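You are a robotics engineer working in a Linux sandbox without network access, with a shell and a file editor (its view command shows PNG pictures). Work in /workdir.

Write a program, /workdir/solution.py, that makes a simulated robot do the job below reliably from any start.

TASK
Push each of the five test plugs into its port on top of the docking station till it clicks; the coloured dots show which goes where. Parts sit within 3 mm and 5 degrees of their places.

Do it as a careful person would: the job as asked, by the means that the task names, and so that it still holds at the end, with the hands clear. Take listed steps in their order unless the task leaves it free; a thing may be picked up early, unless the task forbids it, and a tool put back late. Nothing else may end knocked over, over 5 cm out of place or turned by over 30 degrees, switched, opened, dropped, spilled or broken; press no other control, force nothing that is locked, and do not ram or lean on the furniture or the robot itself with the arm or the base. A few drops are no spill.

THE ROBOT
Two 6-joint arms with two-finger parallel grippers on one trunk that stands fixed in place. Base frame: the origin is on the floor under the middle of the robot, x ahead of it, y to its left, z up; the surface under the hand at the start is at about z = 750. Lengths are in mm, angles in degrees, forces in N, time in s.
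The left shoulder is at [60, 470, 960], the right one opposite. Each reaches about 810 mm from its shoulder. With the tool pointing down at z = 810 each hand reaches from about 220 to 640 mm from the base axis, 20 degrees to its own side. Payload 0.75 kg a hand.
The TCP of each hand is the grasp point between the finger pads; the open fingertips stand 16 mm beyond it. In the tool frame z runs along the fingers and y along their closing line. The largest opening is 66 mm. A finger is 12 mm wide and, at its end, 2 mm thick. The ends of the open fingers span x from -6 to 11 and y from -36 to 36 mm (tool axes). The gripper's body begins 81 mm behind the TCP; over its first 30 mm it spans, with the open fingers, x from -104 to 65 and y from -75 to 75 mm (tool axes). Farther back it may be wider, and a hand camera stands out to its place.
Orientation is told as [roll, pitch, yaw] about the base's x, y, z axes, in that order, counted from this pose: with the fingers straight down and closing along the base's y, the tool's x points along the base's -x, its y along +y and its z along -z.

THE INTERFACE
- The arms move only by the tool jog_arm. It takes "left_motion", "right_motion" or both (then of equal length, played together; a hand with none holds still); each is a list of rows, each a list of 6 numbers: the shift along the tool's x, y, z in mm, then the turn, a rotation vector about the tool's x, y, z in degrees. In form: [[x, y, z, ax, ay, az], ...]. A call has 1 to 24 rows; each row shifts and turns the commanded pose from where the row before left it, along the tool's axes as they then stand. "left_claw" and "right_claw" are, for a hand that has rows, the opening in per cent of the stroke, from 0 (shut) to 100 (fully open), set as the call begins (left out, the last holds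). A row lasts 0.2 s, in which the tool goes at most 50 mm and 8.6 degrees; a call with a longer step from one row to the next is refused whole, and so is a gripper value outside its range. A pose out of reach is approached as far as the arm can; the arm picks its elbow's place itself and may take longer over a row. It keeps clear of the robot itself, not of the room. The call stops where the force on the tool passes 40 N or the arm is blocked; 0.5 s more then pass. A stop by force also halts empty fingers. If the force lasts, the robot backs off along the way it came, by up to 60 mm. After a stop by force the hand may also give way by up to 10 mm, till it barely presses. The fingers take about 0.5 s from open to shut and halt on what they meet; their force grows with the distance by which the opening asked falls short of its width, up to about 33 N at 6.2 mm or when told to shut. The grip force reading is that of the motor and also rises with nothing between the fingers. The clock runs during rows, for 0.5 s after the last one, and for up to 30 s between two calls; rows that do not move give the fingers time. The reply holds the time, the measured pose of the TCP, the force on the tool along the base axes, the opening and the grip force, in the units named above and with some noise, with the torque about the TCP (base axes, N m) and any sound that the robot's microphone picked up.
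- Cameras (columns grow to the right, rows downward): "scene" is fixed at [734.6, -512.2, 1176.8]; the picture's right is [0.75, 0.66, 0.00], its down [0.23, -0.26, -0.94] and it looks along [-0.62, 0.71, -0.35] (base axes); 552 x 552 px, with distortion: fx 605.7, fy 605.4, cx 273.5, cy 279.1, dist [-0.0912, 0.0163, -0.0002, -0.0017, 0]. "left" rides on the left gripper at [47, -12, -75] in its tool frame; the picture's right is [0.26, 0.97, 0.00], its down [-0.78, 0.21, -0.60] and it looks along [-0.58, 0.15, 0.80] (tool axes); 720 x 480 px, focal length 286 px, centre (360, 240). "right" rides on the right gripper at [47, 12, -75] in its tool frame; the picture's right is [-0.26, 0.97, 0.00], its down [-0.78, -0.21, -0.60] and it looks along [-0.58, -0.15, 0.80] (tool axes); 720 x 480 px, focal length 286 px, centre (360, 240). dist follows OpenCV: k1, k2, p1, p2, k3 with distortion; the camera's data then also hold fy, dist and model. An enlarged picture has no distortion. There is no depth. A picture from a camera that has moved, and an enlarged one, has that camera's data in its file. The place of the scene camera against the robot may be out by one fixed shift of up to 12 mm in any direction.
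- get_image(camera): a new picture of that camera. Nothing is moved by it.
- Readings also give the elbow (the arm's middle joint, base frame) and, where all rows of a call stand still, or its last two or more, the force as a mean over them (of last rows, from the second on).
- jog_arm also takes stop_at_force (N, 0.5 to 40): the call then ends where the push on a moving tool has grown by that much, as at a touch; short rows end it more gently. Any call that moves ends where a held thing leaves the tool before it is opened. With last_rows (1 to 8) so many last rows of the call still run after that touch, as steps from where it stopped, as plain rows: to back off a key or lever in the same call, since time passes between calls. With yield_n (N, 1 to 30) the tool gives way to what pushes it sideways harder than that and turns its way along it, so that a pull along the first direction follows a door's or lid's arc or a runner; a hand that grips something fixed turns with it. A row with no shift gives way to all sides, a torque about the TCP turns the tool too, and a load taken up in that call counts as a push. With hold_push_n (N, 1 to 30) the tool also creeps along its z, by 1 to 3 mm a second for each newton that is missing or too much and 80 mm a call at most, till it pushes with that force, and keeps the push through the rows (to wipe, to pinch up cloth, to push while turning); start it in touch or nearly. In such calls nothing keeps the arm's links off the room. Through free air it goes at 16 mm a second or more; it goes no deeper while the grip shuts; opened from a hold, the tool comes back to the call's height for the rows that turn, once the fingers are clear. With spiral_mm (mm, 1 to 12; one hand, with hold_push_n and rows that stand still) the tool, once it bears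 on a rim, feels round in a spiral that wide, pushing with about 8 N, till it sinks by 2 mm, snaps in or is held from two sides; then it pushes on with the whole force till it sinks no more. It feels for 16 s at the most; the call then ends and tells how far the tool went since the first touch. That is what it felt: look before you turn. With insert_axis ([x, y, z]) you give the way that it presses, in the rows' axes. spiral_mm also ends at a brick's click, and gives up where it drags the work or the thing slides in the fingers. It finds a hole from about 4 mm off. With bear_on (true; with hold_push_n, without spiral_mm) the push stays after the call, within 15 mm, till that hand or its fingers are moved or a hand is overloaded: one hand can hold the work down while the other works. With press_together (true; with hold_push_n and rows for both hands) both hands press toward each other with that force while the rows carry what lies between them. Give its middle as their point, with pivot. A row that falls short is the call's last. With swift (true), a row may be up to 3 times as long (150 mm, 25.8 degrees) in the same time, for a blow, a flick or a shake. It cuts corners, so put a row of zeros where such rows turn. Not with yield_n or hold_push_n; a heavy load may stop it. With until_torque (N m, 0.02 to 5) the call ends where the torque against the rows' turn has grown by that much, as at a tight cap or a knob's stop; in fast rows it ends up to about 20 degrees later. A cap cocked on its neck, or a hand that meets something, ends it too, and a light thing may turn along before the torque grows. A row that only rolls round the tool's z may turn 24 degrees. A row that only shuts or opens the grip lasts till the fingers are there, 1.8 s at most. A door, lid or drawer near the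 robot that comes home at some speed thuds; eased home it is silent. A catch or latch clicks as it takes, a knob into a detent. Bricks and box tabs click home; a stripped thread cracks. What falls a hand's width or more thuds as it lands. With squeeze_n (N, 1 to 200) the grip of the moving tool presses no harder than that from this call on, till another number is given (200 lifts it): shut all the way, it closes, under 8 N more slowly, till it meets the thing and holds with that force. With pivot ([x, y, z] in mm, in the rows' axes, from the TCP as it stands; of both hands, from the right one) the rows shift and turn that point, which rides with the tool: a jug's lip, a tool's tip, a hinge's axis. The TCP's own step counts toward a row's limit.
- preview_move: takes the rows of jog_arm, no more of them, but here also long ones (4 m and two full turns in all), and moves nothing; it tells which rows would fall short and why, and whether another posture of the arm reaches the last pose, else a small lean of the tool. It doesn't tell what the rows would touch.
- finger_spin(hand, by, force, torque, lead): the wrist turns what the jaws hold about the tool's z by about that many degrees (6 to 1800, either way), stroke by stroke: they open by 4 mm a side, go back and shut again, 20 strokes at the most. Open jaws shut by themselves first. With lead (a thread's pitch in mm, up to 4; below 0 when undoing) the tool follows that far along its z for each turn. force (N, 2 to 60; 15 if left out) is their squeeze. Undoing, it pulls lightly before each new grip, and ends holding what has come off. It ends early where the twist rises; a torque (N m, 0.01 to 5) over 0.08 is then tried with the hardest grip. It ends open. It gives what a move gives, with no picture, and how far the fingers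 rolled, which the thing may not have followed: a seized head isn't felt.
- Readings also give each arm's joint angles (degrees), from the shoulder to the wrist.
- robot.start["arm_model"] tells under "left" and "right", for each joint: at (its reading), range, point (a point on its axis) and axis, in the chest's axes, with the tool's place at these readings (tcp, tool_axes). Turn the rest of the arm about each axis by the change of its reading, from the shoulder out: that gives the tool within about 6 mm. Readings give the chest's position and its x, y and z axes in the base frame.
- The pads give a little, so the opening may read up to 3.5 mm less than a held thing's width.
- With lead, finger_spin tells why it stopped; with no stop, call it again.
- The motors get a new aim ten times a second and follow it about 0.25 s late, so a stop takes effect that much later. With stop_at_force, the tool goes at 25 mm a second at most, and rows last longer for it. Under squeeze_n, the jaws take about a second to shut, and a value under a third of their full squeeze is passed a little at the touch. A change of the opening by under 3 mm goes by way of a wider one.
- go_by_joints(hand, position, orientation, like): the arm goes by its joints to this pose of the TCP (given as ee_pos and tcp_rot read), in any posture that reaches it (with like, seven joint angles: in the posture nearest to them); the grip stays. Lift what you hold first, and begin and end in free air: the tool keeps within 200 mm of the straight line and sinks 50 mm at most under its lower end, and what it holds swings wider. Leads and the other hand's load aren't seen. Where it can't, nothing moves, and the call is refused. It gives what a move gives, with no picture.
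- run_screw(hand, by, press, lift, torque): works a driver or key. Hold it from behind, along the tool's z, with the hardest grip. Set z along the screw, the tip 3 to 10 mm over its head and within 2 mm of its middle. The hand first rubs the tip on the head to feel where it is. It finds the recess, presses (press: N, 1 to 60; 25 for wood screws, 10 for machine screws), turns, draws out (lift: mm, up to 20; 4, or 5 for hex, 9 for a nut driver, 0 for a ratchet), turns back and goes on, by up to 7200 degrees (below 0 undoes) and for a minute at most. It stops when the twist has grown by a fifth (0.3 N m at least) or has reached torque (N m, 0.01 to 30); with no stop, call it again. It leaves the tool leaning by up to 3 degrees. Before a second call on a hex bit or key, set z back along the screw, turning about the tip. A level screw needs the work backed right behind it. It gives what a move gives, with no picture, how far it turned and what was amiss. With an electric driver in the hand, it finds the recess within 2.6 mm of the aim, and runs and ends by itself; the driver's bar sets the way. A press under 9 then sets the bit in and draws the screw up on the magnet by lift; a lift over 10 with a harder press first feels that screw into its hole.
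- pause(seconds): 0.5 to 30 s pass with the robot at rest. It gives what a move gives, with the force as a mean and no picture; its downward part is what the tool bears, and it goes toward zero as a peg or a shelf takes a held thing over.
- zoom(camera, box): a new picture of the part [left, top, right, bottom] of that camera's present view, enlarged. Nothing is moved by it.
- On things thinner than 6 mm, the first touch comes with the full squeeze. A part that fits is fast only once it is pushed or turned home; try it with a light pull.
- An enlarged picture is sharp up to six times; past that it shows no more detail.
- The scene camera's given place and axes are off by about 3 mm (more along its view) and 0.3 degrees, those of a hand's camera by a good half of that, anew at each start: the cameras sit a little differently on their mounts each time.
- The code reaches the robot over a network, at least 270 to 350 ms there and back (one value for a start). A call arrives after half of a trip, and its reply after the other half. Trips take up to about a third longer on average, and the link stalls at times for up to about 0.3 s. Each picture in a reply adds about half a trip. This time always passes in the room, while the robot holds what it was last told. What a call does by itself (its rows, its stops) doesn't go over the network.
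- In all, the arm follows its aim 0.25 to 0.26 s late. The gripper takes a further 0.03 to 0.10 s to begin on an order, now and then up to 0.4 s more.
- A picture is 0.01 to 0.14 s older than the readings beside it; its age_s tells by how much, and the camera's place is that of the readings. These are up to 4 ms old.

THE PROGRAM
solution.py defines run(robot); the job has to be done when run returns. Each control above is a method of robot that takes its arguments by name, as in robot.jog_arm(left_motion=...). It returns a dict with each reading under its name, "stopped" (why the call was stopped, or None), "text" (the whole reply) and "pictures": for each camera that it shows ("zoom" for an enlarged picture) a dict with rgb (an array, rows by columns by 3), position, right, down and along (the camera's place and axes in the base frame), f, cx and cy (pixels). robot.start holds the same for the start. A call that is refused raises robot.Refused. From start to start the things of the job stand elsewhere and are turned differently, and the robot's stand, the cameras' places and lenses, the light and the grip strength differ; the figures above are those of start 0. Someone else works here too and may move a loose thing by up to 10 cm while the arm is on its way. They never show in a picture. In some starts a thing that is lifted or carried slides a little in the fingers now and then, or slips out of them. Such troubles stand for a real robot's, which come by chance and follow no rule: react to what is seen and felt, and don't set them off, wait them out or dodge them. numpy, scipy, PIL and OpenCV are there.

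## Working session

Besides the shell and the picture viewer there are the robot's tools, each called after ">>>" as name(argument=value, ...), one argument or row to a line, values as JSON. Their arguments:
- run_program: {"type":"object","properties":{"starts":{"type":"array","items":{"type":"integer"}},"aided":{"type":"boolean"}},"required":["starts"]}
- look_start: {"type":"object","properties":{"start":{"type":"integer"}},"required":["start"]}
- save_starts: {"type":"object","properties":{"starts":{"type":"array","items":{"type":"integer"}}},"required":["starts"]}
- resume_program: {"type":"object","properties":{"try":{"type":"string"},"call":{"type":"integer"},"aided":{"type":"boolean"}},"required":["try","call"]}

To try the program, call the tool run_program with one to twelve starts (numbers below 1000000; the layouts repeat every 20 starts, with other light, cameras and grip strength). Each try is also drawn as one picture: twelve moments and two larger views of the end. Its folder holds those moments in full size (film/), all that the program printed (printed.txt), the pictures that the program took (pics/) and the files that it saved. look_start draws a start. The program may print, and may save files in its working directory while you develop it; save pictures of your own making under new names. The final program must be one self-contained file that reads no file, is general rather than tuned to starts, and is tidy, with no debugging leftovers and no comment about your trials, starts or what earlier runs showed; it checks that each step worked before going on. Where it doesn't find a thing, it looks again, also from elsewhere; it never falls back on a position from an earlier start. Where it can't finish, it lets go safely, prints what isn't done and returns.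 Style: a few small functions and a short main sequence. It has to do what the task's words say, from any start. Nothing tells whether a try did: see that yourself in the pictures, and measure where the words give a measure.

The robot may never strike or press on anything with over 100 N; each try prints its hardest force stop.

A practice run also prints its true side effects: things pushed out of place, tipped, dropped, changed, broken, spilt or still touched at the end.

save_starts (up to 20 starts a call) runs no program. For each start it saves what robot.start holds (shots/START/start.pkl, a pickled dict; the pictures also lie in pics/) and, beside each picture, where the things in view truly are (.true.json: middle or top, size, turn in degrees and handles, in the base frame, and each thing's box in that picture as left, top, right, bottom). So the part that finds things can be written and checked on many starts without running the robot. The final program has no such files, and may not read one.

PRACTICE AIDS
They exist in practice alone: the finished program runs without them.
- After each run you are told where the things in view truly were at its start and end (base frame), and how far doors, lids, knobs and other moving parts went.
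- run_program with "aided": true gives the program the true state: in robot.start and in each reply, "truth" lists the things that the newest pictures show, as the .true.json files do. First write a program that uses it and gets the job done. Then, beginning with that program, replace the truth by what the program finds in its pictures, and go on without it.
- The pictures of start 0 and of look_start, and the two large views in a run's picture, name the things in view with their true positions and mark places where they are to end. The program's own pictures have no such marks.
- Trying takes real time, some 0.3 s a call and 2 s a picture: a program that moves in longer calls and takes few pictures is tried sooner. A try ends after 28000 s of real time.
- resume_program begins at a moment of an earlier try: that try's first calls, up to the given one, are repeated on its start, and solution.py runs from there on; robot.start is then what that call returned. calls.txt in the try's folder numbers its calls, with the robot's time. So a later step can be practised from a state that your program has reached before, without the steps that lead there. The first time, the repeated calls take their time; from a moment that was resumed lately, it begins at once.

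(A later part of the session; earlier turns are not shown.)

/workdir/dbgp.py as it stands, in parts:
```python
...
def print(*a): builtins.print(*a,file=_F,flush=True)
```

>>> run_program(
  starts=[100,221,342,463,584,705,826,947,1068,1189],
)

```text
start 100: the program ran to its end; ended at 780 s after 364 calls; force stops 0; side effects: none; picture: runs/022_start100/film.png
truly, at the start (base frame, mm): red usb test plug middle [421.0, 27.0, 784.0], turned 1.0 degrees; yellow video test plug middle [241.0, 34.0, 768.0], turned -62.0 degrees; green network test plug middle [481.0, 89.0, 771.0], turned 102.0 degrees; blue charging test plug middle [341.0, 27.0, 783.0], turned 1.0 degrees; white audio test plug middle [331.0, 192.0, 755.0], turned 160.0 degrees; docking station middle [360.0, -145.0, 797.0], turned -90.0 degrees; test plug rack middle [381.0, 27.0, 761.0], turned 1.0 degrees; kitchen scale tare button middle [584.0, -240.0, 769.0], slid to -0.0 (shut 0.0, open 2.0); microfibre cloth middle [613.0, 88.0, 753.0]; kitchen scale middle [670.0, -185.0, 759.0], turned -90.0 degrees; laptop bottom cover middle [610.0, 393.0, 752.0], turned -95.0 degrees
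truly, at the end (base frame, mm): red usb test plug middle [360.0, -58.0, 849.0], turned -90.0 degrees; yellow video test plug middle [360.0, -102.0, 846.0], turned -91.0 degrees; green network test plug middle [360.0, -145.0, 845.0], turned 89.0 degrees; blue charging test plug middle [360.0, -190.0, 847.0], turned 90.0 degrees; white audio test plug middle [359.0, -234.0, 843.0], turned 149.0 degrees; docking station middle [360.0, -146.0, 797.0], turned -90.0 degrees; laptop bottom cover middle [610.0, 393.0, 752.0], turned -95.0 degrees; kitchen scale tare button middle [584.0, -240.0, 769.0], slid to -0.0 (shut 0.0, open 2.0)
truly, parts that move: kitchen scale tare button slides from 0 (shut) to 2 (open) mm: -0 at the start, -0 to -0 on the way, -0 at the end; fume fan rotor turns from 0 (shut) to 360 (open) degrees: -0 at the start, -0 to -0 on the way, -0 at the end; fume fan switch slides from 0 (shut) to 12 (open) mm: 0 at the start, 0 to 0 on the way, 0 at the end
All five plugs clicked home.

start 221: the program ran to its end; ended at 790 s after 371 calls; force stops 0; side effects: none; picture: runs/022_start221/film.png
truly, at the start (base frame, mm): red usb test plug middle [407.0, 55.0, 784.0], turned 0.0 degrees; yellow video test plug middle [244.0, 56.0, 768.0], turned -32.0 degrees; green network test plug middle [461.0, -41.0, 771.0], turned -79.0 degrees; blue charging test plug middle [327.0, 55.0, 783.0], turned 0.0 degrees; white audio test plug middle [466.0, -112.0, 755.0], turned -63.0 degrees; test plug rack middle [367.0, 55.0, 761.0], turned 0.0 degrees; docking station middle [360.0, -145.0, 797.0], turned -90.0 degrees; microfibre cloth middle [613.0, 88.0, 753.0]; kitchen scale tare button middle [584.0, -240.0, 769.0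], slid to -0.0 (shut 0.0, open 2.0); tools drawer middle [444.0, -40.0, 587.0], slid to 0.0 (shut 0.0, open 380.0)
truly, at the end (base frame, mm): red usb test plug middle [361.0, -57.0, 849.0], turned -91.0 degrees; yellow video test plug middle [360.0, -101.0, 846.0], turned -90.0 degrees; green network test plug middle [360.0, -145.0, 845.0], turned -92.0 degrees; blue charging test plug middle [360.0, -189.0, 847.0], turned 89.0 degrees; white audio test plug middle [359.0, -233.0, 843.0], turned 57.0 degrees; docking station middle [360.0, -145.0, 797.0], turned -90.0 degrees; laptop bottom cover middle [610.0, 393.0, 752.0], turned -95.0 degrees; kitchen scale tare button middle [584.0, -240.0, 769.0], slid to -0.0 (shut 0.0, open 2.0); test plug rack middle [367.0, 56.0, 761.0], turned 1.0 degrees
truly, parts that move: kitchen scale tare button slides from 0 (shut) to 2 (open) mm: -0 at the start, -0 to -0 on the way, -0 at the end; tools drawer slides from 0 (shut) to 380 (open) mm: 0 at the start, 0 to 0 on the way, 0 at the end; cables drawer slides from 0 (shut) to 380 (open) mm: 0 at the start, 0 to 0 on the way, 0 at the end; fume fan switch slides from 0 (shut) to 12 (open) mm: 0 at the start, 0 to 0 on the way, 0 at the end; fume fan rotor turns from 0 (shut) to 360 (open) degrees: -0 at the start, -0 to -0 on the way, -0 at the end; drives drawer slides from 0 (shut) to 380 (open) mm: 0 at the start, 0 to 0 on the way, 0 at the end
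All five plugs clicked home.

start 342: the program ran to its end; ended at 799 s after 380 calls; force stops 0; side effects: none; picture: runs/022_start342/film.png
truly, at the start (base frame, mm): red usb test plug middle [492.0, 44.0, 784.0], turned 5.0 degrees; yellow video test plug middle [489.0, 112.0, 768.0], turned 66.0 degrees; green network test plug middle [391.0, 120.0, 771.0], turned 63.0 degrees; blue charging test plug middle [412.0, 37.0, 783.0], turned 5.0 degrees; white audio test plug middle [557.0, 174.0, 755.0], turned 20.0 degrees; docking station middle [460.0, -145.0, 797.0], turned -90.0 degrees; test plug rack middle [452.0, 41.0, 761.0], turned 5.0 degrees; kitchen scale tare button middle [684.0, -240.0, 769.0], slid to -0.0 (shut 0.0, open 2.0); microfibre cloth middle [713.0, 88.0, 753.0]; laptop bottom cover middle [710.0, 393.0, 752.0], turned -95.0 degrees
truly, at the end (base frame, mm): red usb test plug middle [460.0, -58.0, 849.0], turned -92.0 degrees; yellow video test plug middle [460.0, -102.0, 846.0], turned 91.0 degrees; green network test plug middle [460.0, -146.0, 845.0], turned 89.0 degrees; blue charging test plug middle [460.0, -190.0, 847.0], turned -90.0 degrees; white audio test plug middle [460.0, -234.0, 843.0], turned 63.0 degrees; docking station middle [460.0, -146.0, 797.0], turned -90.0 degrees
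truly, parts that move: kitchen scale tare button slides from 0 (shut) to 2 (open) mm: -0 at the start, -0 to -0 on the way, -0 at the end; fume fan switch slides from 0 (shut) to 12 (open) mm: 0 at the start, 0 to 0 on the way, 0 at the end; fume fan rotor turns from 0 (shut) to 360 (open) degrees: -0 at the start, -0 to -0 on the way, -0 at the end
All five plugs clicked home.

start 463: the program ran to its end; ended at 817 s after 385 calls; force stops 0; side effects: none; picture: runs/022_start463/film.png
truly, at the start (base frame, mm): red usb test plug middle [440.0, 28.0, 784.0], turned -6.0 degrees; yellow video test plug middle [368.0, 74.0, 758.0], turned 175.0 degrees; green network test plug middle [412.0, 136.0, 771.0], turned -101.0 degrees; blue charging test plug middle [360.0, 37.0, 783.0], turned -6.0 degrees; white audio test plug middle [261.0, -16.0, 755.0], turned 43.0 degrees; docking station middle [360.0, -145.0, 797.0], turned -90.0 degrees; test plug rack middle [400.0, 32.0, 761.0], turned -6.0 degrees
truly, at the end (base frame, mm): red usb test plug middle [360.0, -57.0, 849.0], turned -91.0 degrees; yellow video test plug middle [360.0, -101.0, 846.0], turned -90.0 degrees; green network test plug middle [360.0, -145.0, 845.0], turned -90.0 degrees; blue charging test plug middle [360.0, -189.0, 847.0], turned 89.0 degrees; white audio test plug middle [359.0, -233.0, 843.0], turned 80.0 degrees; docking station middle [360.0, -145.0, 797.0], turned -90.0 degrees; laptop bottom cover middle [610.0, 393.0, 752.0], turned -95.0 degrees; kitchen scale tare button middle [584.0, -240.0, 769.0], slid to -0.0 (shut 0.0, open 2.0)
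truly, parts that move: kitchen scale tare button slides from 0 (shut) to 2 (open) mm: -0 at the start, -0 to -0 on the way, -0 at the end; fume fan switch slides from 0 (shut) to 12 (open) mm: 0 at the start, 0 to 0 on the way, 0 at the end; fume fan rotor turns from 0 (shut) to 360 (open) degrees: -0 at the start, -0 to -0 on the way, -0 at the end
All five plugs clicked home.

start 584: the program ran to its end; ended at 805 s after 381 calls; force stops 0; side effects: none; picture: runs/022_start584/film.png
truly, at the start (base frame, mm): red usb test plug middle [407.0, 155.0, 784.0], turned 0.0 degrees; yellow video test plug middle [252.0, 93.0, 768.0], turned 179.0 degrees; green network test plug middle [398.0, 194.0, 771.0], turned -154.0 degrees; blue charging test plug middle [327.0, 155.0, 783.0], turned 0.0 degrees; white audio test plug middle [335.0, 228.0, 755.0], turned 170.0 degrees; docking station middle [360.0, -45.0, 797.0], turned -90.0 degrees; test plug rack middle [367.0, 155.0, 761.0], turned 0.0 degrees; kitchen scale tare button middle [584.0, -140.0, 769.0], slid to -0.0 (shut 0.0, open 2.0); kitchen scale middle [670.0, -85.0, 759.0], turned -90.0 degrees; laptop bottom cover middle [610.0, 493.0, 752.0], turned -95.0 degrees; microfibre cloth middle [613.0, 188.0, 753.0]
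truly, at the end (base frame, mm): red usb test plug middle [360.0, 42.0, 849.0], turned -90.0 degrees; yellow video test plug middle [360.0, -2.0, 846.0], turned 91.0 degrees; green network test plug middle [360.0, -46.0, 845.0], turned -90.0 degrees; blue charging test plug middle [360.0, -90.0, 848.0], turned -91.0 degrees; white audio test plug middle [360.0, -134.0, 843.0], turned 62.0 degrees; test plug rack middle [367.0, 156.0, 761.0], turned 1.0 degrees; laptop bottom cover middle [610.0, 493.0, 752.0], turned -95.0 degrees; docking station middle [360.0, -46.0, 797.0], turned -90.0 degrees; microfibre cloth middle [613.0, 188.0, 753.0]
truly, parts that move: kitchen scale tare button slides from 0 (shut) to 2 (open) mm: -0 at the start, -0 to -0 on the way, -0 at the end; fume fan switch slides from 0 (shut) to 12 (open) mm: 0 at the start, 0 to 0 on the way, 0 at the end
All five plugs clicked home.

start 705: the program ran to its end; ended at 695 s after 325 calls; force stops 0; side effects: none; picture: runs/022_start705/film.png
truly, at the start (base frame, mm): red usb test plug middle [404.0, 142.0, 784.0], turned -1.0 degrees; yellow video test plug middle [347.0, 198.0, 768.0], turned -152.0 degrees; green network test plug middle [430.0, 292.0, 771.0], turned -30.0 degrees; blue charging test plug middle [324.0, 144.0, 783.0], turned -1.0 degrees; white audio test plug middle [381.0, 271.0, 755.0], turned 166.0 degrees; docking station middle [360.0, -45.0, 797.0], turned -90.0 degrees; test plug rack middle [364.0, 143.0, 761.0], turned -1.0 degrees; kitchen scale tare button middle [584.0, -140.0, 769.0], slid to -0.0 (shut 0.0, open 2.0); microfibre cloth middle [613.0, 188.0, 753.0]
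truly, at the end (base frame, mm): red usb test plug middle [360.0, 43.0, 849.0], turned -91.0 degrees; yellow video test plug middle [360.0, -1.0, 846.0], turned 91.0 degrees; green network test plug middle [360.0, -45.0, 844.0], turned 89.0 degrees; blue charging test plug middle [360.0, -90.0, 847.0], turned -90.0 degrees; white audio test plug middle [360.0, -133.0, 843.0], turned 56.0 degrees; test plug rack middle [364.0, 142.0, 761.0], turned -1.0 degrees; laptop bottom cover middle [610.0, 493.0, 752.0], turned -95.0 degrees; docking station middle [360.0, -45.0, 797.0], turned -90.0 degrees; kitchen scale tare button middle [584.0, -140.0, 769.0], slid to -0.0 (shut 0.0, open 2.0); microfibre cloth middle [613.0, 188.0, 753.0]
truly, parts that move: kitchen scale tare button slides from 0 (shut) to 2 (open) mm: -0 at the start, -0 to -0 on the way, -0 at the end; fume fan switch slides from 0 (shut) to 12 (open) mm: 0 at the start, 0 to 0 on the way, 0 at the end; fume fan rotor turns from 0 (shut) to 360 (open) degrees: -0 at the start, -0 to -0 on the way, -0 at the end
All five plugs clicked home.

start 826: the program ran to its end; ended at 731 s after 330 calls; force stops 0; side effects: none; picture: runs/022_start826/film.png
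truly, at the start (base frame, mm): red usb test plug middle [435.0, 42.0, 784.0], turned 2.0 degrees; yellow video test plug middle [496.0, -76.0, 768.0], turned -125.0 degrees; green network test plug middle [446.0, -21.0, 771.0], turned -14.0 degrees; blue charging test plug middle [355.0, 39.0, 783.0], turned 2.0 degrees; white audio test plug middle [528.0, -125.0, 755.0], turned 155.0 degrees; docking station middle [410.0, -195.0, 797.0], turned -90.0 degrees; test plug rack middle [395.0, 41.0, 761.0], turned 2.0 degrees
truly, at the end (base frame, mm): red usb test plug middle [410.0, -107.0, 849.0], turned -91.0 degrees; yellow video test plug middle [410.0, -152.0, 846.0], turned -90.0 degrees; green network test plug middle [410.0, -196.0, 845.0], turned 90.0 degrees; blue charging test plug middle [410.0, -240.0, 847.0], turned -90.0 degrees; white audio test plug middle [410.0, -284.0, 843.0], turned 48.0 degrees; docking station middle [410.0, -196.0, 797.0], turned -90.0 degrees; kitchen scale tare button middle [634.0, -290.0, 769.0], slid to -0.0 (shut 0.0, open 2.0); laptop bottom cover middle [660.0, 343.0, 752.0], turned -95.0 degrees; test plug rack middle [395.0, 43.0, 761.0], turned 3.0 degrees
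truly, parts that move: kitchen scale tare button slides from 0 (shut) to 2 (open) mm: -0 at the start, -0 to -0 on the way, -0 at the end; fume fan switch slides from 0 (shut) to 12 (open) mm: 0 at the start, 0 to 0 on the way, 0 at the end; fume fan rotor turns from 0 (shut) to 360 (open) degrees: -0 at the start, -0 to -0 on the way, -0 at the end
All five plugs clicked home.

start 947: the program ran to its end; ended at 749 s after 358 calls; force stops 0; side effects: none; picture: runs/022_start947/film.png
truly, at the start (base frame, mm): red usb test plug middle [447.0, 129.0, 784.0], turned 0.0 degrees; yellow video test plug middle [394.0, 183.0, 768.0], turned -167.0 degrees; green network test plug middle [392.0, 67.0, 771.0], turned -168.0 degrees; blue charging test plug middle [367.0, 128.0, 783.0], turned 0.0 degrees; white audio test plug middle [289.0, -36.0, 755.0], turned -106.0 degrees; test plug rack middle [407.0, 128.0, 761.0], turned 0.0 degrees; docking station middle [410.0, -95.0, 797.0], turned -90.0 degrees; microfibre cloth middle [663.0, 138.0, 753.0]
truly, at the end (base frame, mm): red usb test plug middle [410.0, -10.0, 849.0], turned -90.0 degrees; yellow video test plug middle [410.0, -54.0, 846.0], turned -89.0 degrees; green network test plug middle [410.0, -98.0, 845.0], turned 90.0 degrees; blue charging test plug middle [410.0, -142.0, 847.0], turned -90.0 degrees; white audio test plug middle [410.0, -186.0, 843.0], turned 64.0 degrees; test plug rack middle [407.0, 130.0, 761.0], turned 1.0 degrees; docking station middle [410.0, -98.0, 797.0], turned -90.0 degrees; laptop bottom cover middle [660.0, 443.0, 752.0], turned -95.0 degrees; kitchen scale tare button middle [634.0, -190.0, 769.0], slid to -0.0 (shut 0.0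, open 2.0)
truly, parts that move: kitchen scale tare button slides from 0 (shut) to 2 (open) mm: -0 at the start, -0 to -0 on the way, -0 at the end; fume fan switch slides from 0 (shut) to 12 (open) mm: 0 at the start, 0 to 0 on the way, 0 at the end
All five plugs clicked home.

start 1068: the program ran to its end; ended at 752 s after 360 calls; force stops 0; side effects: none; picture: runs/022_start1068/film.png
truly, at the start (base frame, mm): red usb test plug middle [499.0, 121.0, 784.0], turned 2.0 degrees; yellow video test plug middle [524.0, 176.0, 768.0], turned 144.0 degrees; green network test plug middle [340.0, 178.0, 771.0], turned -33.0 degrees; blue charging test plug middle [419.0, 119.0, 783.0], turned 2.0 degrees; white audio test plug middle [324.0, -5.0, 755.0], turned 176.0 degrees; docking station middle [410.0, -95.0, 797.0], turned -90.0 degrees; test plug rack middle [459.0, 120.0, 761.0], turned 2.0 degrees
truly, at the end (base frame, mm): red usb test plug middle [410.0, -8.0, 849.0], turned -90.0 degrees; yellow video test plug middle [410.0, -52.0, 846.0], turned 90.0 degrees; green network test plug middle [410.0, -97.0, 845.0], turned -90.0 degrees; blue charging test plug middle [410.0, -140.0, 848.0], turned -91.0 degrees; white audio test plug middle [409.0, -185.0, 843.0], turned 70.0 degrees; docking station middle [410.0, -96.0, 797.0], turned -90.0 degrees; test plug rack middle [457.0, 121.0, 761.0], turned 3.0 degrees; laptop bottom cover middle [660.0, 443.0, 752.0], turned -95.0 degrees
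truly, parts that move: kitchen scale tare button slides from 0 (shut) to 2 (open) mm: -0 at the start, -0 to -0 on the way, -0 at the end; fume fan rotor turns from 0 (shut) to 360 (open) degrees: -0 at the start, -0 to -0 on the way, -0 at the end; fume fan switch slides from 0 (shut) to 12 (open) mm: 0 at the start, 0 to 0 on the way, 0 at the end
All five plugs clicked home.

start 1189: the program ran to its end; ended at 728 s after 348 calls; force stops 0; side effects: none; picture: runs/022_start1189/film.png
truly, at the start (base frame, mm): red usb test plug middle [442.0, 34.0, 784.0], turned -8.0 degrees; yellow video test plug middle [455.0, 116.0, 768.0], turned 176.0 degrees; green network test plug middle [274.0, -28.0, 771.0], turned 74.0 degrees; blue charging test plug middle [363.0, 46.0, 783.0], turned -8.0 degrees; white audio test plug middle [304.0, 106.0, 755.0], turned -81.0 degrees; docking station middle [360.0, -145.0, 797.0], turned -90.0 degrees; test plug rack middle [403.0, 40.0, 761.0], turned -8.0 degrees; kitchen scale tare button middle [584.0, -240.0, 769.0], slid to -0.0 (shut 0.0, open 2.0); microfibre cloth middle [613.0, 88.0, 753.0]; kitchen scale middle [670.0, -185.0, 759.0], turned -90.0 degrees; laptop bottom cover middle [610.0, 393.0, 752.0], turned -95.0 degrees
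truly, at the end (base frame, mm): red usb test plug middle [360.0, -57.0, 849.0], turned -90.0 degrees; yellow video test plug middle [360.0, -101.0, 846.0], turned 92.0 degrees; green network test plug middle [360.0, -145.0, 845.0], turned 89.0 degrees; blue charging test plug middle [360.0, -189.0, 847.0], turned 90.0 degrees; white audio test plug middle [360.0, -233.0, 843.0], turned 56.0 degrees; docking station middle [360.0, -145.0, 797.0], turned -90.0 degrees; laptop bottom cover middle [610.0, 393.0, 752.0], turned -95.0 degrees; kitchen scale tare button middle [584.0, -240.0, 769.0], slid to -0.0 (shut 0.0, open 2.0); test plug rack middle [403.0, 39.0, 761.0], turned -8.0 degrees
truly, parts that move: kitchen scale tare button slides from 0 (shut) to 2 (open) mm: -0 at the start, -0 to -0 on the way, -0 at the end; fume fan switch slides from 0 (shut) to 12 (open) mm: 0 at the start, 0 to 0 on the way, 0 at the end; fume fan rotor turns from 0 (shut) to 360 (open) degrees: -0 at the start, -0 to -0 on the way, -0 at the end
All five plugs clicked home.
```

```bash
cd /workdir; cp solution.py good_022.py; ls runs/022_start947 runs/022_start947/film; python3 -c "
from PIL import Image; print(Image.open('runs/022_start947/film.png').size)"
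```

```text
runs/022_start947:
calls.txt
film
film.png
pics
printed.txt
solution.py

runs/022_start947/film:
00_0s.png
01_26s.png
02_51s.png
03_89s.png
04_129s.png
05_166s.png
06_214s.png
07_268s.png
08_338s.png
09_481s.png
10_604s.png
11_749s.png
(1280, 1000)
```

View /workdir/runs/022_start947/film.png

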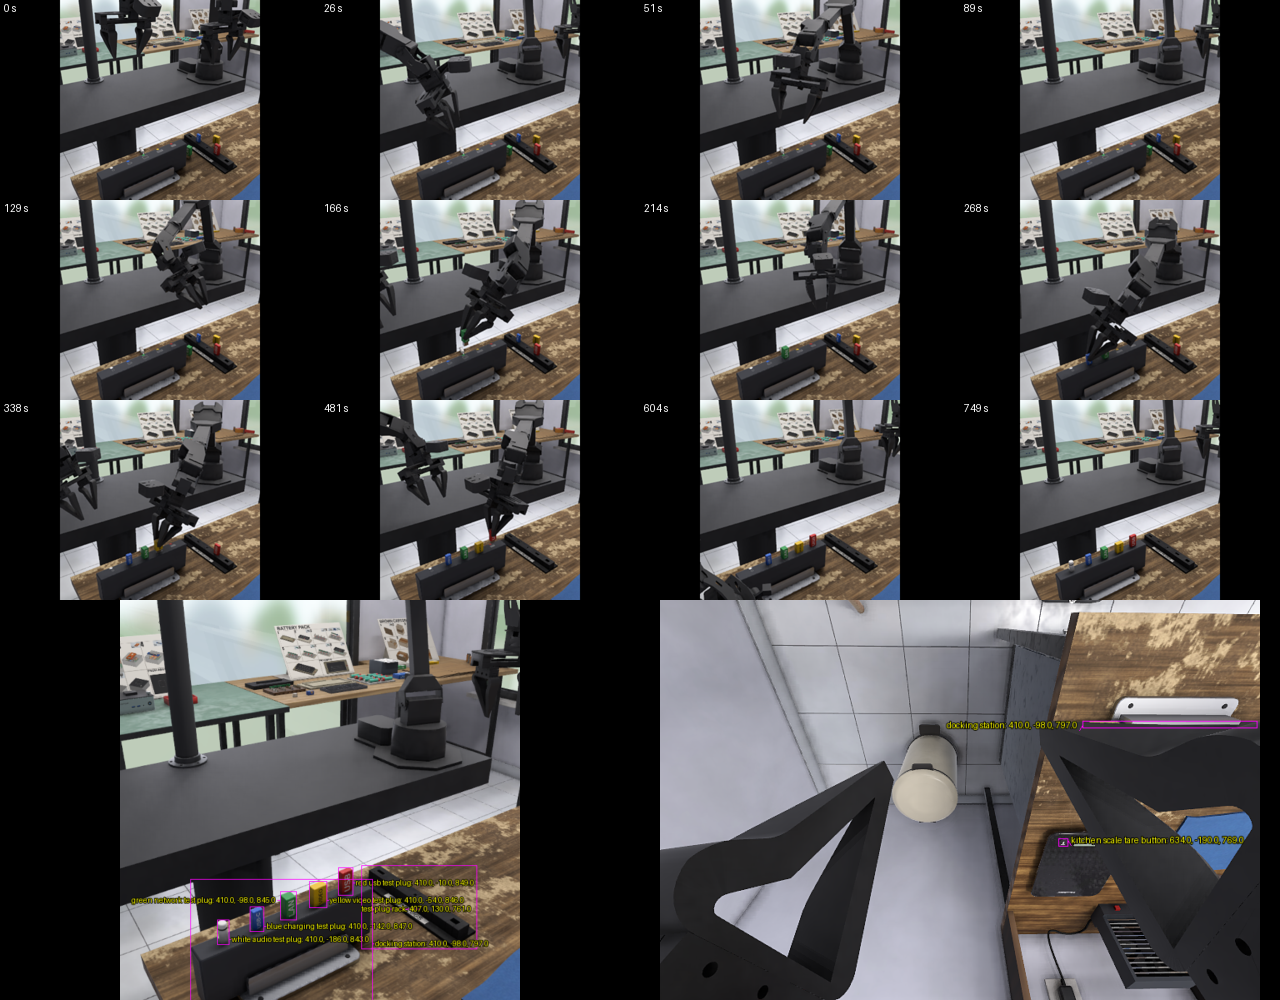

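```bash
cd /workdir && md5sum solution.py good_022.py && wc -l solution.py && ls runs | tail -15
```

```text
dafe245bfa96133d0959d519d89b61a7  solution.py
dafe245bfa96133d0959d519d89b61a7  good_022.py
1732 solution.py
021_start1048
021_start3052
021_start7000
021_start7005
021_start7011
022_start100
022_start1068
022_start1189
022_start221
022_start342
022_start463
022_start584
022_start705
022_start826
022_start947
```

```bash
cd /workdir && sed -n 1,420p solution.py
```

```text
"""Pushes the five test plugs into their ports on the docking station.

Lengths are in mm, angles in degrees, poses are 4 x 4 matrices. The arms are calibrated against
the dock, and each plug is measured on the table, in the fingers and above its port.
"""
import contextlib
import functools
import itertools
import re
from collections import namedtuple

import cv2
import numpy as np
from scipy.ndimage import gaussian_filter1d, map_coordinates
from scipy.optimize import least_squares
from scipy.spatial import ConvexHull
from scipy.spatial.transform import Rotation

TABLE_Z = 750.0
DOCK_HEIGHT, RACK_HEIGHT = 86.0, 22.0
UP = np.array([0.0, 0.0, 1.0])
DOWN = np.diag([-1.0, 1.0, -1.0])

# A plug's frame: origin where the tip leaves the body, z towards its back, x along its wide side.
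# The dock's frame: origin in the middle of its top, y along the row of ports, z up.
# A colour is its hue, how far the hue may be off, and its least saturation.
Kind = namedtuple("Kind", "body tip port_y rim colour")
KINDS = {
    "green": Kind((15.0, 14.0, 30.0), (11.7, 8.0, 13.0), 0.0, (4.9, 6.8), (130, 50, 0.12)),
    "yellow": Kind((21.0, 12.0, 28.0), (14.0, 4.5, 9.0), 44.0, (3.15, 7.95), (51, 12, 0.35)),
    "blue": Kind((14.0, 8.0, 27.0), (8.3, 2.5, 7.0), -44.0, (2.15, 5.1), (218, 18, 0.3)),
    "red": Kind((18.0, 9.0, 34.0), (12.0, 4.5, 9.0), 88.0, (3.15, 6.95), (0, 17, 0.35)),
    "white": Kind((11.0, 11.0, 28.0), (3.5, 3.5, 14.0), -88.0, (2.57, 2.57), None),
}
RACK_SLOTS = {"red": 40.0, "blue": -40.0}


class Failed(Exception):
    """A step did not work out."""


# ---------------------------------------------------------------- geometry

inv = np.linalg.inv
norm = np.linalg.norm


def unit(v):
    return v / np.maximum(norm(v, axis=-1, keepdims=True), 1e-9)


def turn(vector):
    return Rotation.from_rotvec(np.array(vector, float), degrees=True).as_matrix()


def rotvec(R):
    return Rotation.from_matrix(R[:3, :3]).as_rotvec(degrees=True)


def frame(R=np.eye(3), p=(0, 0, 0)):
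    T = np.eye(4)
    T[:3, :3], T[:3, 3] = R, p
    return T


def shift(x=0.0, y=0.0, z=0.0):
    return frame(p=(x, y, z))


def spin(x=0.0, y=0.0, z=0.0):
    return frame(turn([x, y, z]))


def apply(T, points):
    return np.asarray(points, float) @ T[:3, :3].T + T[:3, 3]


def nudged(T, step):
    """T turned about its own origin by step[:3] and shifted by step[3:], in the outer axes."""
    return frame(turn(step[:3]) @ T[:3, :3], T[:3, 3] + step[3:])


def gap(A, B):
    """The step that nudges B onto A."""
    return np.r_[rotvec(A[:3, :3] @ B[:3, :3].T), A[:3, 3] - B[:3, 3]]


def between(A, B, length, angle):
    """The poses on the straight way from A to B, in steps of at most this length and angle."""
    step = gap(B, A)
    count = int(max(norm(step[3:]) / length, norm(step[:3]) / angle)) + 1
    return [nudged(A, step * i / count) for i in range(1, count + 1)]


def box(low, high, pose=np.eye(4)):
    """The pose of a box's middle, and its half sizes."""
    return pose @ shift(*np.add(low, high) / 2), np.subtract(high, low) / 2


def corners(solid):
    pose, halves = solid
    return apply(pose, halves * list(itertools.product((-1, 1), repeat=3)))


def distances(points, boxes):
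    """From each point to the nearest box; below zero inside."""
    poses, halves = (np.array(column) for column in zip(*boxes))
    d = abs((points - poses[:, None, :3, 3]) @ poses[:, :3, :3]) - halves[:, None]
    return (np.sqrt(np.square(np.maximum(d, 0)).sum(2)) + np.minimum(d.max(2), 0)).min(0)


def blocked(eye, points, hulls):
    """Which of the points these convex hulls hide from the eye."""
    ends, hidden = points + 3 * unit(eye - points), np.zeros(len(points), bool)
    for faces in (hull.equations for hull in hulls):
        a, b = faces[:, :3] @ eye + faces[:, 3], ends @ faces[:, :3].T + faces[:, 3]
        crossing = a / np.where(a == b, 1e-9, a - b)
        enters = np.where(a > 0, np.where(b > 0, 1, crossing), 0).max(1)
        hidden |= enters < np.where((a <= 0) & (b > 0), crossing, 1).min(1)
    return hidden


def circle(count):
    a = np.linspace(0, 2 * np.pi, count, endpoint=False)
    return np.c_[np.cos(a), np.sin(a), 0 * a]


# ---------------------------------------------------------------- pictures

class View:
    """A picture with the pose of its camera."""

    def __init__(self, picture, pose):
        self.rgb = np.asarray(picture["rgb"])
        self.f = picture["f"]
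        self.centre = np.array([picture["cx"], picture["cy"]]) - 0.5
        self.pose = pose
        self.cache, self.screens = {}, {}

    def hsv(self):
        return cv2.cvtColor(cv2.GaussianBlur(self.rgb.astype(np.float32) / 255, (0, 0), 0.7), cv2.COLOR_RGB2HSV)

    @property
    def eye(self):
        return self.pose[:3, 3]

    def project(self, points):
        c = (points - self.eye) @ self.pose[:3, :3]
        return c[..., :2] / np.maximum(c[..., 2:], 1.0) * self.f + self.centre

    def ray(self, uv):
        d = (np.asarray(uv, float) - self.centre) / self.f
        return np.concatenate([d, np.ones(d.shape[:-1] + (1,))], -1) @ self.pose[:3, :3].T

    def at_height(self, uv, z):
        d = self.ray(uv)
        return self.eye + d * (z - self.eye[2]) / np.minimum(d[..., 2:], -1e-3)

    def scale(self, point):
        """Pixels per mm at the point."""
        return self.f / max((point - self.eye) @ self.pose[:3, 2], 1.0)

    def sample(self, image, points):
        uv = self.project(points)
        return map_coordinates(image, [uv[..., 1], uv[..., 0]], output=float, order=1)

    def inside(self, uv, margin=4):
        return ((uv > margin) & (uv < np.array(self.rgb.shape[1::-1]) - 1 - margin)).all(-1)

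    def screen(self, name, parts):
        """Notes a thing that may be in the way, by the corners of its convex parts."""
        self.screens[name] = [ConvexHull(part) for part in parts]

    def hidden(self, points, owner=None):
        """Which of the points, that belong to the owner, are out of the picture or behind another thing."""
        hulls = [hull for name, parts in self.screens.items() if name != owner for hull in parts]
        return ~self.inside(self.project(points)) | blocked(self.eye, points, hulls)

    def across(self, points, normals):
        """For edges in the planes through the eye with these normals: their pixels, their normals
        in the picture and the pixels per mm across them."""
        n = normals @ self.pose[:3, :2]
        depth = np.maximum((points - self.eye) @ self.pose[:3, 2], 1.0)
        return self.project(points), unit(n), self.f / depth / np.maximum(norm(n, axis=1), 0.1)


def silhouette(uv, size):
    hull = cv2.convexHull(np.round(uv * 16).astype(np.int32))
    return cv2.fillConvexPoly(np.zeros(size, np.uint8), hull, 255, cv2.LINE_AA, 4).astype(np.float32) / 255


def camera_pose(picture):
    axes = np.array([picture["right"], picture["down"], picture["along"]]).T
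    return frame(Rotation.from_matrix(axes).as_matrix(), picture["position"])


def profiles(image, uv, normals, reach):
    """Samples the image every half pixel along the normals."""
    s = np.arange(-2 * reach - 5, 2 * reach + 5, 0.5)
    at = uv[:, None] + s[:, None] * normals[:, None]
    return s, map_coordinates(image, [at[..., 1], at[..., 0]], output=float, order=1, mode="nearest")


def peaks(response, s, reach, gate=1.0):
    """The place and the height of the best peak near the middle of each profile."""
    rows = np.arange(len(response))
    i = (response * gate * np.exp(-0.5 * (s / reach) ** 2)).argmax(1)
    height = (response * gate)[rows, i]
    for _ in range(3):
        i = np.clip(i, 2, len(s) - 3)
        i = i + np.stack([response[rows, i + k] for k in (-1, 0, 1)]).argmax(0) - 1
    a, b, c = (response[rows, i + k] for k in (-1, 0, 1))
    place = s[i] + 0.5 * np.clip(0.5 * (a - c) / np.minimum(a - 2 * b + c, -1e-9), -1, 1)
    return place, height * (abs(place) < 2 * reach)


# Edge points of a model, found in a picture: each lies `miss` mm off along its normal, and a
# pixel there is 1 / scale mm. Blur makes bright edges (`swell`) seem to stand further out.
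Edges = namedtuple("Edges", "points normals miss scale swell")


def fit_pose(measure, pose, spread, reaches, noise=0.35, prior=None, axes=np.eye(4)):
    """Moves the pose until the edges that measure(pose, reach) finds lie on the model. `spread`
    is how far it may stray from the prior (else from where it began), about and along the axes.
    Returns the pose, the number of edge points that fit and their information matrix."""
    prior = pose if prior is None else prior
    stiff = np.kron(np.eye(2), axes[:3, :3].T) / np.array(spread, float)[:, None]
    stiff = np.block([[stiff.T @ stiff, np.zeros((6, 1))], [np.zeros(6), 1 / 0.3 ** 2]])
    for reach in reaches:
        e = measure(pose, reach)
        if len(e.miss) < 12:
            return pose, 0, stiff[:6, :6]
        J = np.c_[np.radians(np.cross(e.points - pose[:3, 3], e.normals)), e.normals]
        J = np.c_[J * e.scale[:, None], e.swell]
        step, astray = np.zeros(7), np.r_[gap(pose, prior), 0]
        for width in np.geomspace(max(reach * np.median(e.scale), 1), 2 * noise, 8):
            left = e.miss * e.scale - J @ step
            weight = 0.25 / noise ** 2 / (1 + (left / width) ** 2) ** 2
            info = J.T @ (J * weight[:, None]) + stiff
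            step = np.linalg.solve(info, J.T @ (weight * e.miss * e.scale) - stiff @ astray)
        pose = nudged(pose, step[:6])
    return pose, int((abs(left) < 2.5 * noise).sum()), inv(inv(info)[:6, :6])


def surest(fits):
    return max(fits, key=lambda fit: fit[0], default=(0.0, None))


def colour_mask(view, name, least):
    h, s, v = view.hsv.transpose(2, 0, 1)
    if name == "white":
        return (s < 0.2) & (v > 0.35)
    hue, width, _ = KINDS[name].colour
    return (abs((h - hue + 180) % 360 - 180) < min(width, 35)) & (s > least) & (v > 0.12)


def blobs(mask, least):
    """The outlines of the patches of a mask."""
    found = cv2.findContours(mask.astype(np.uint8), cv2.RETR_LIST, cv2.CHAIN_APPROX_NONE)[0]
    return [c[:, 0].astype(np.float32) for c in found if cv2.contourArea(c, True) < -least]


# ---------------------------------------------------------------- the dock

DOT_X, DOT_RADIUS, RIM_Z = -10.4, 3.56, 0.33
LABEL_X, LABEL_Z = -15.0, (-5.4, -31.8)


def dock_marks():
    """Rows of point, outward normal, face normal, and 1 for a thin line or 0 for an edge."""
    marks = []
    for name, kind in KINDS.items():
        (hx, hy), y = kind.rim, kind.port_y
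        for n in circle(20):
            marks.append([*(n * DOT_RADIUS + [DOT_X, y, 0]), *n, *UP, 0])
            if name == "white":
                marks.append([*(n * hx + [0, y, RIM_Z]), *n, *UP, 1])
        for s in (-1, 1) if name != "white" else ():
            marks += [[s * hx, y + t, RIM_Z, s, 0, 0, *UP, 1] for t in np.linspace(1.2 - hy, hy - 1.2, 9)]
            marks += [[t, y + s * hy, RIM_Z, 0, s, 0, *UP, 1] for t in np.linspace(1.2 - hx, hx - 1.2, 4)]
    for y, (z, s) in itertools.product(np.linspace(-107, 107, 23), zip(LABEL_Z, (1, -1))):
        marks.append([LABEL_X, y, z, 0, 0, s, -1, 0, 0, 0])
    return np.array(marks, float)


DOCK_MARKS = dock_marks()


def dock_edges(view, dock, reach):
    points = apply(dock, DOCK_MARKS[:, :3])
    out, face = (DOCK_MARKS[:, k:k + 3] @ dock[:3, :3].T for k in (3, 6))
    sight = unit(points - view.eye)
    normals = unit(np.cross(np.cross(out, face), sight))
    normals *= np.sign((normals * out).sum(1))[:, None]
    uv, n, scale = view.across(points, normals)
    seen = ~view.hidden(points, "dock") & ((sight * face).sum(1) < -0.17)
    size = np.median(scale[seen]) if seen.any() else 1.0
    reach, line, blur = max(reach * size, 1.2), DOCK_MARKS[:, 9] > 0, max(1.4, 0.5 * size)
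    s, grey = profiles(view.rgb.max(2), uv, n, reach)
    ridge = -gaussian_filter1d(grey, blur, order=2) * blur ** 2 * 3
    edge = -gaussian_filter1d(grey, 1.6, order=1) * 1.6
    place, height = peaks(np.where(line[:, None], ridge, edge), s, reach)
    seen &= height > 0.15 * (np.percentile(grey, 25, axis=1) + 15)
    return Edges(points[seen], normals[seen], (place / scale)[seen], scale[seen], ~line[seen])


def dot_spots(view, z):
    """Round patches of the dots' size and colours, as (name, place at height z)."""
    value = view.hsv[..., 2]
    bright = value > 0.7 * cv2.dilate(value, np.ones((7, 7)))
    spots = []
    for name in KINDS:
        for contour in blobs(colour_mask(view, name, 0.3) & bright, 3):
            flat = view.at_height(contour, z)
            middle, sides, _ = cv2.minAreaRect(flat[:, :2].astype(np.float32))
            if 3.5 < min(sides) and max(sides) < 11:
                spots.append((name, np.r_[middle, z]))
    return spots


def dock_guesses(view, expected, slack):
    """Level poses of the dock that put several dots on patches of their colours, best first."""
    spots = dot_spots(view, expected[2, 3])
    guesses = {}
    for (a, p), (b, q) in itertools.combinations(spots, 2):
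        if a == b or not 0.8 < norm(p - q) / abs(KINDS[a].port_y - KINDS[b].port_y) < 1.25:
            continue
        pitch = (p - q) / (KINDS[a].port_y - KINDS[b].port_y)
        middle = p - pitch * KINDS[a].port_y
        hits = [i for i, (c, r) in enumerate(spots) if norm(middle + pitch * KINDS[c].port_y - r) < 5]
        y = unit(pitch)
        pose = frame(np.c_[np.cross(y, UP), y, UP], middle) @ shift(x=-DOT_X)
        if norm(gap(pose, expected)) < slack:
            guesses[tuple(hits)] = pose
    best = sorted(guesses, key=len, reverse=True)[:5]
    return [(guesses[hits], [spots[i] for i in hits]) for hits in best]


def fit_dock(view, pose, spread, reaches, prior=None):
    return fit_pose(lambda T, reach: dock_edges(view, T, reach), pose, spread, reaches, prior=prior)


def find_dock(view, expected, slack):
    """The dock's pose as this picture shows it and its information matrix, or None."""
    fits = [fit_dock(view, expected, (2, 2, 2, 5, 5, 5), (3, 2, 1, 0.5, 0.4))]
    for pose, spots in dock_guesses(view, expected, slack):
        dots = np.array([[DOT_X, KINDS[name].port_y, 0] for name, _ in spots])
        uv = view.project(np.array([p for _, p in spots]))
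        step = least_squares(lambda x: np.r_[(view.project(apply(nudged(pose, x), dots)) - uv).ravel(),
                                             x[:3] / 3, x[3:] / 10], np.zeros(6)).x
        fits.append(fit_dock(view, nudged(pose, step), (4, 4, 4, 10, 10, 10), (1.5, 1, 0.6, 0.4)))
    pose, count, info = max(fits, key=lambda fit: fit[1])
    return (pose, info) if count >= 60 else None


def refit_dock(view, dock):
    """The dock's pose from a close view of as little as one port, or None."""
    spread = 0.4, 0.4, 1.2, 4, 4, max((view.eye[2] - dock[2, 3]) / 60, 1.2)
    guesses = [shift(*step) @ dock for step in [(0, 0, 0), *4.5 * circle(6)]]
    fits = [fit_dock(view, guess, spread, (2.5, 1.5, 1, 0.5, 0.4), dock) for guess in guesses]
    score, pose = surest((count - np.square(gap(pose, dock) / spread).sum(), pose) for pose, count, _ in fits)
    return pose if score >= 23 else None


# ---------------------------------------------------------------- the plugs

ROUNDING, RING_Z, NOWHERE = 1.2, 22.0, 1000.0


def body_core(name):
    """Points whose hull, grown by ROUNDING, is the plug's body."""
    w, t, length = np.array(KINDS[name].body) - 2 * ROUNDING
    if name == "white":
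        rings = (w / 2 - 1.2, 0), (w / 2, 1.5), (w / 2, length)
        return np.vstack([circle(36) * r + UP * (z + ROUNDING) for r, z in rings])
    return corners(box([-w / 2, -t / 2, ROUNDING], [w / 2, t / 2, length + ROUNDING]))


def tip_core(name):
    w, t, length = KINDS[name].tip
    if name == "white":
        return np.vstack([circle(12) * w / 2, circle(12) * w / 2 - UP * (length - 1)])
    return corners(box([-w / 2, -t / 2, 1 - length], [w / 2, t / 2, 0]))


def outline(view, core, grown):
    """Points on the outline of the core's hull, about a mm apart, and their outward normals."""
    a = core[cv2.convexHull(view.project(core).astype(np.float32), returnPoints=False).ravel()]
    b = np.roll(a, -1, axis=0)
    normals = unit(np.cross(a - view.eye, b - view.eye))
    normals *= np.sign(((a - core.mean(0)) * normals).sum(1))[:, None]
    ends = np.r_[0, np.cumsum(norm(b - a, axis=1))]
    at = np.arange(0.4, ends[-1], 0.8)
    i = np.searchsorted(ends, at) - 1
    return a[i] + unit(b - a)[i] * (at - ends[i])[:, None] + grown * normals[i], normals[i]


def likeness(view, name):
    """From 0 to 1, how well each pixel has the plug's colour."""
    if name not in view.cache:
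        h, s, v = view.hsv.transpose(2, 0, 1)
        if name == "white":
            view.cache[name] = np.clip((0.3 - s) / 0.14, 0, 1) * np.clip((v - 0.2) / 0.25, 0, 1)
        else:
            hue, width, least = KINDS[name].colour
            near = np.clip(2.5 - 2 * abs((h - hue + 180) % 360 - 180) / width / np.maximum(0.1 + 1.5 * s, 1), 0, 1)
            view.cache[name] = near * np.clip((s / least - 1) / 0.7, 0, 1) * np.clip((v - 0.05) / 0.08, 0, 1)
    return view.cache[name]


def filled(view, name, point):
    """The likeness with the lettering and any glare closed over, for a plug near this point."""
    scale = min(int(view.scale(point)), 12)
    if (name, scale) not in view.cache:
        like = likeness(view, name)
        if name != "white":
            glare = np.clip((view.hsv[..., 2] - 0.8) / 0.1, 0, 1)
            like = np.maximum(like, glare * cv2.morphologyEx(like, cv2.MORPH_CLOSE, np.ones((scale * 24 + 1,) * 2)))
        kernel = cv2.getStructuringElement(cv2.MORPH_ELLIPSE, (scale * 4 + 1,) * 2)
```

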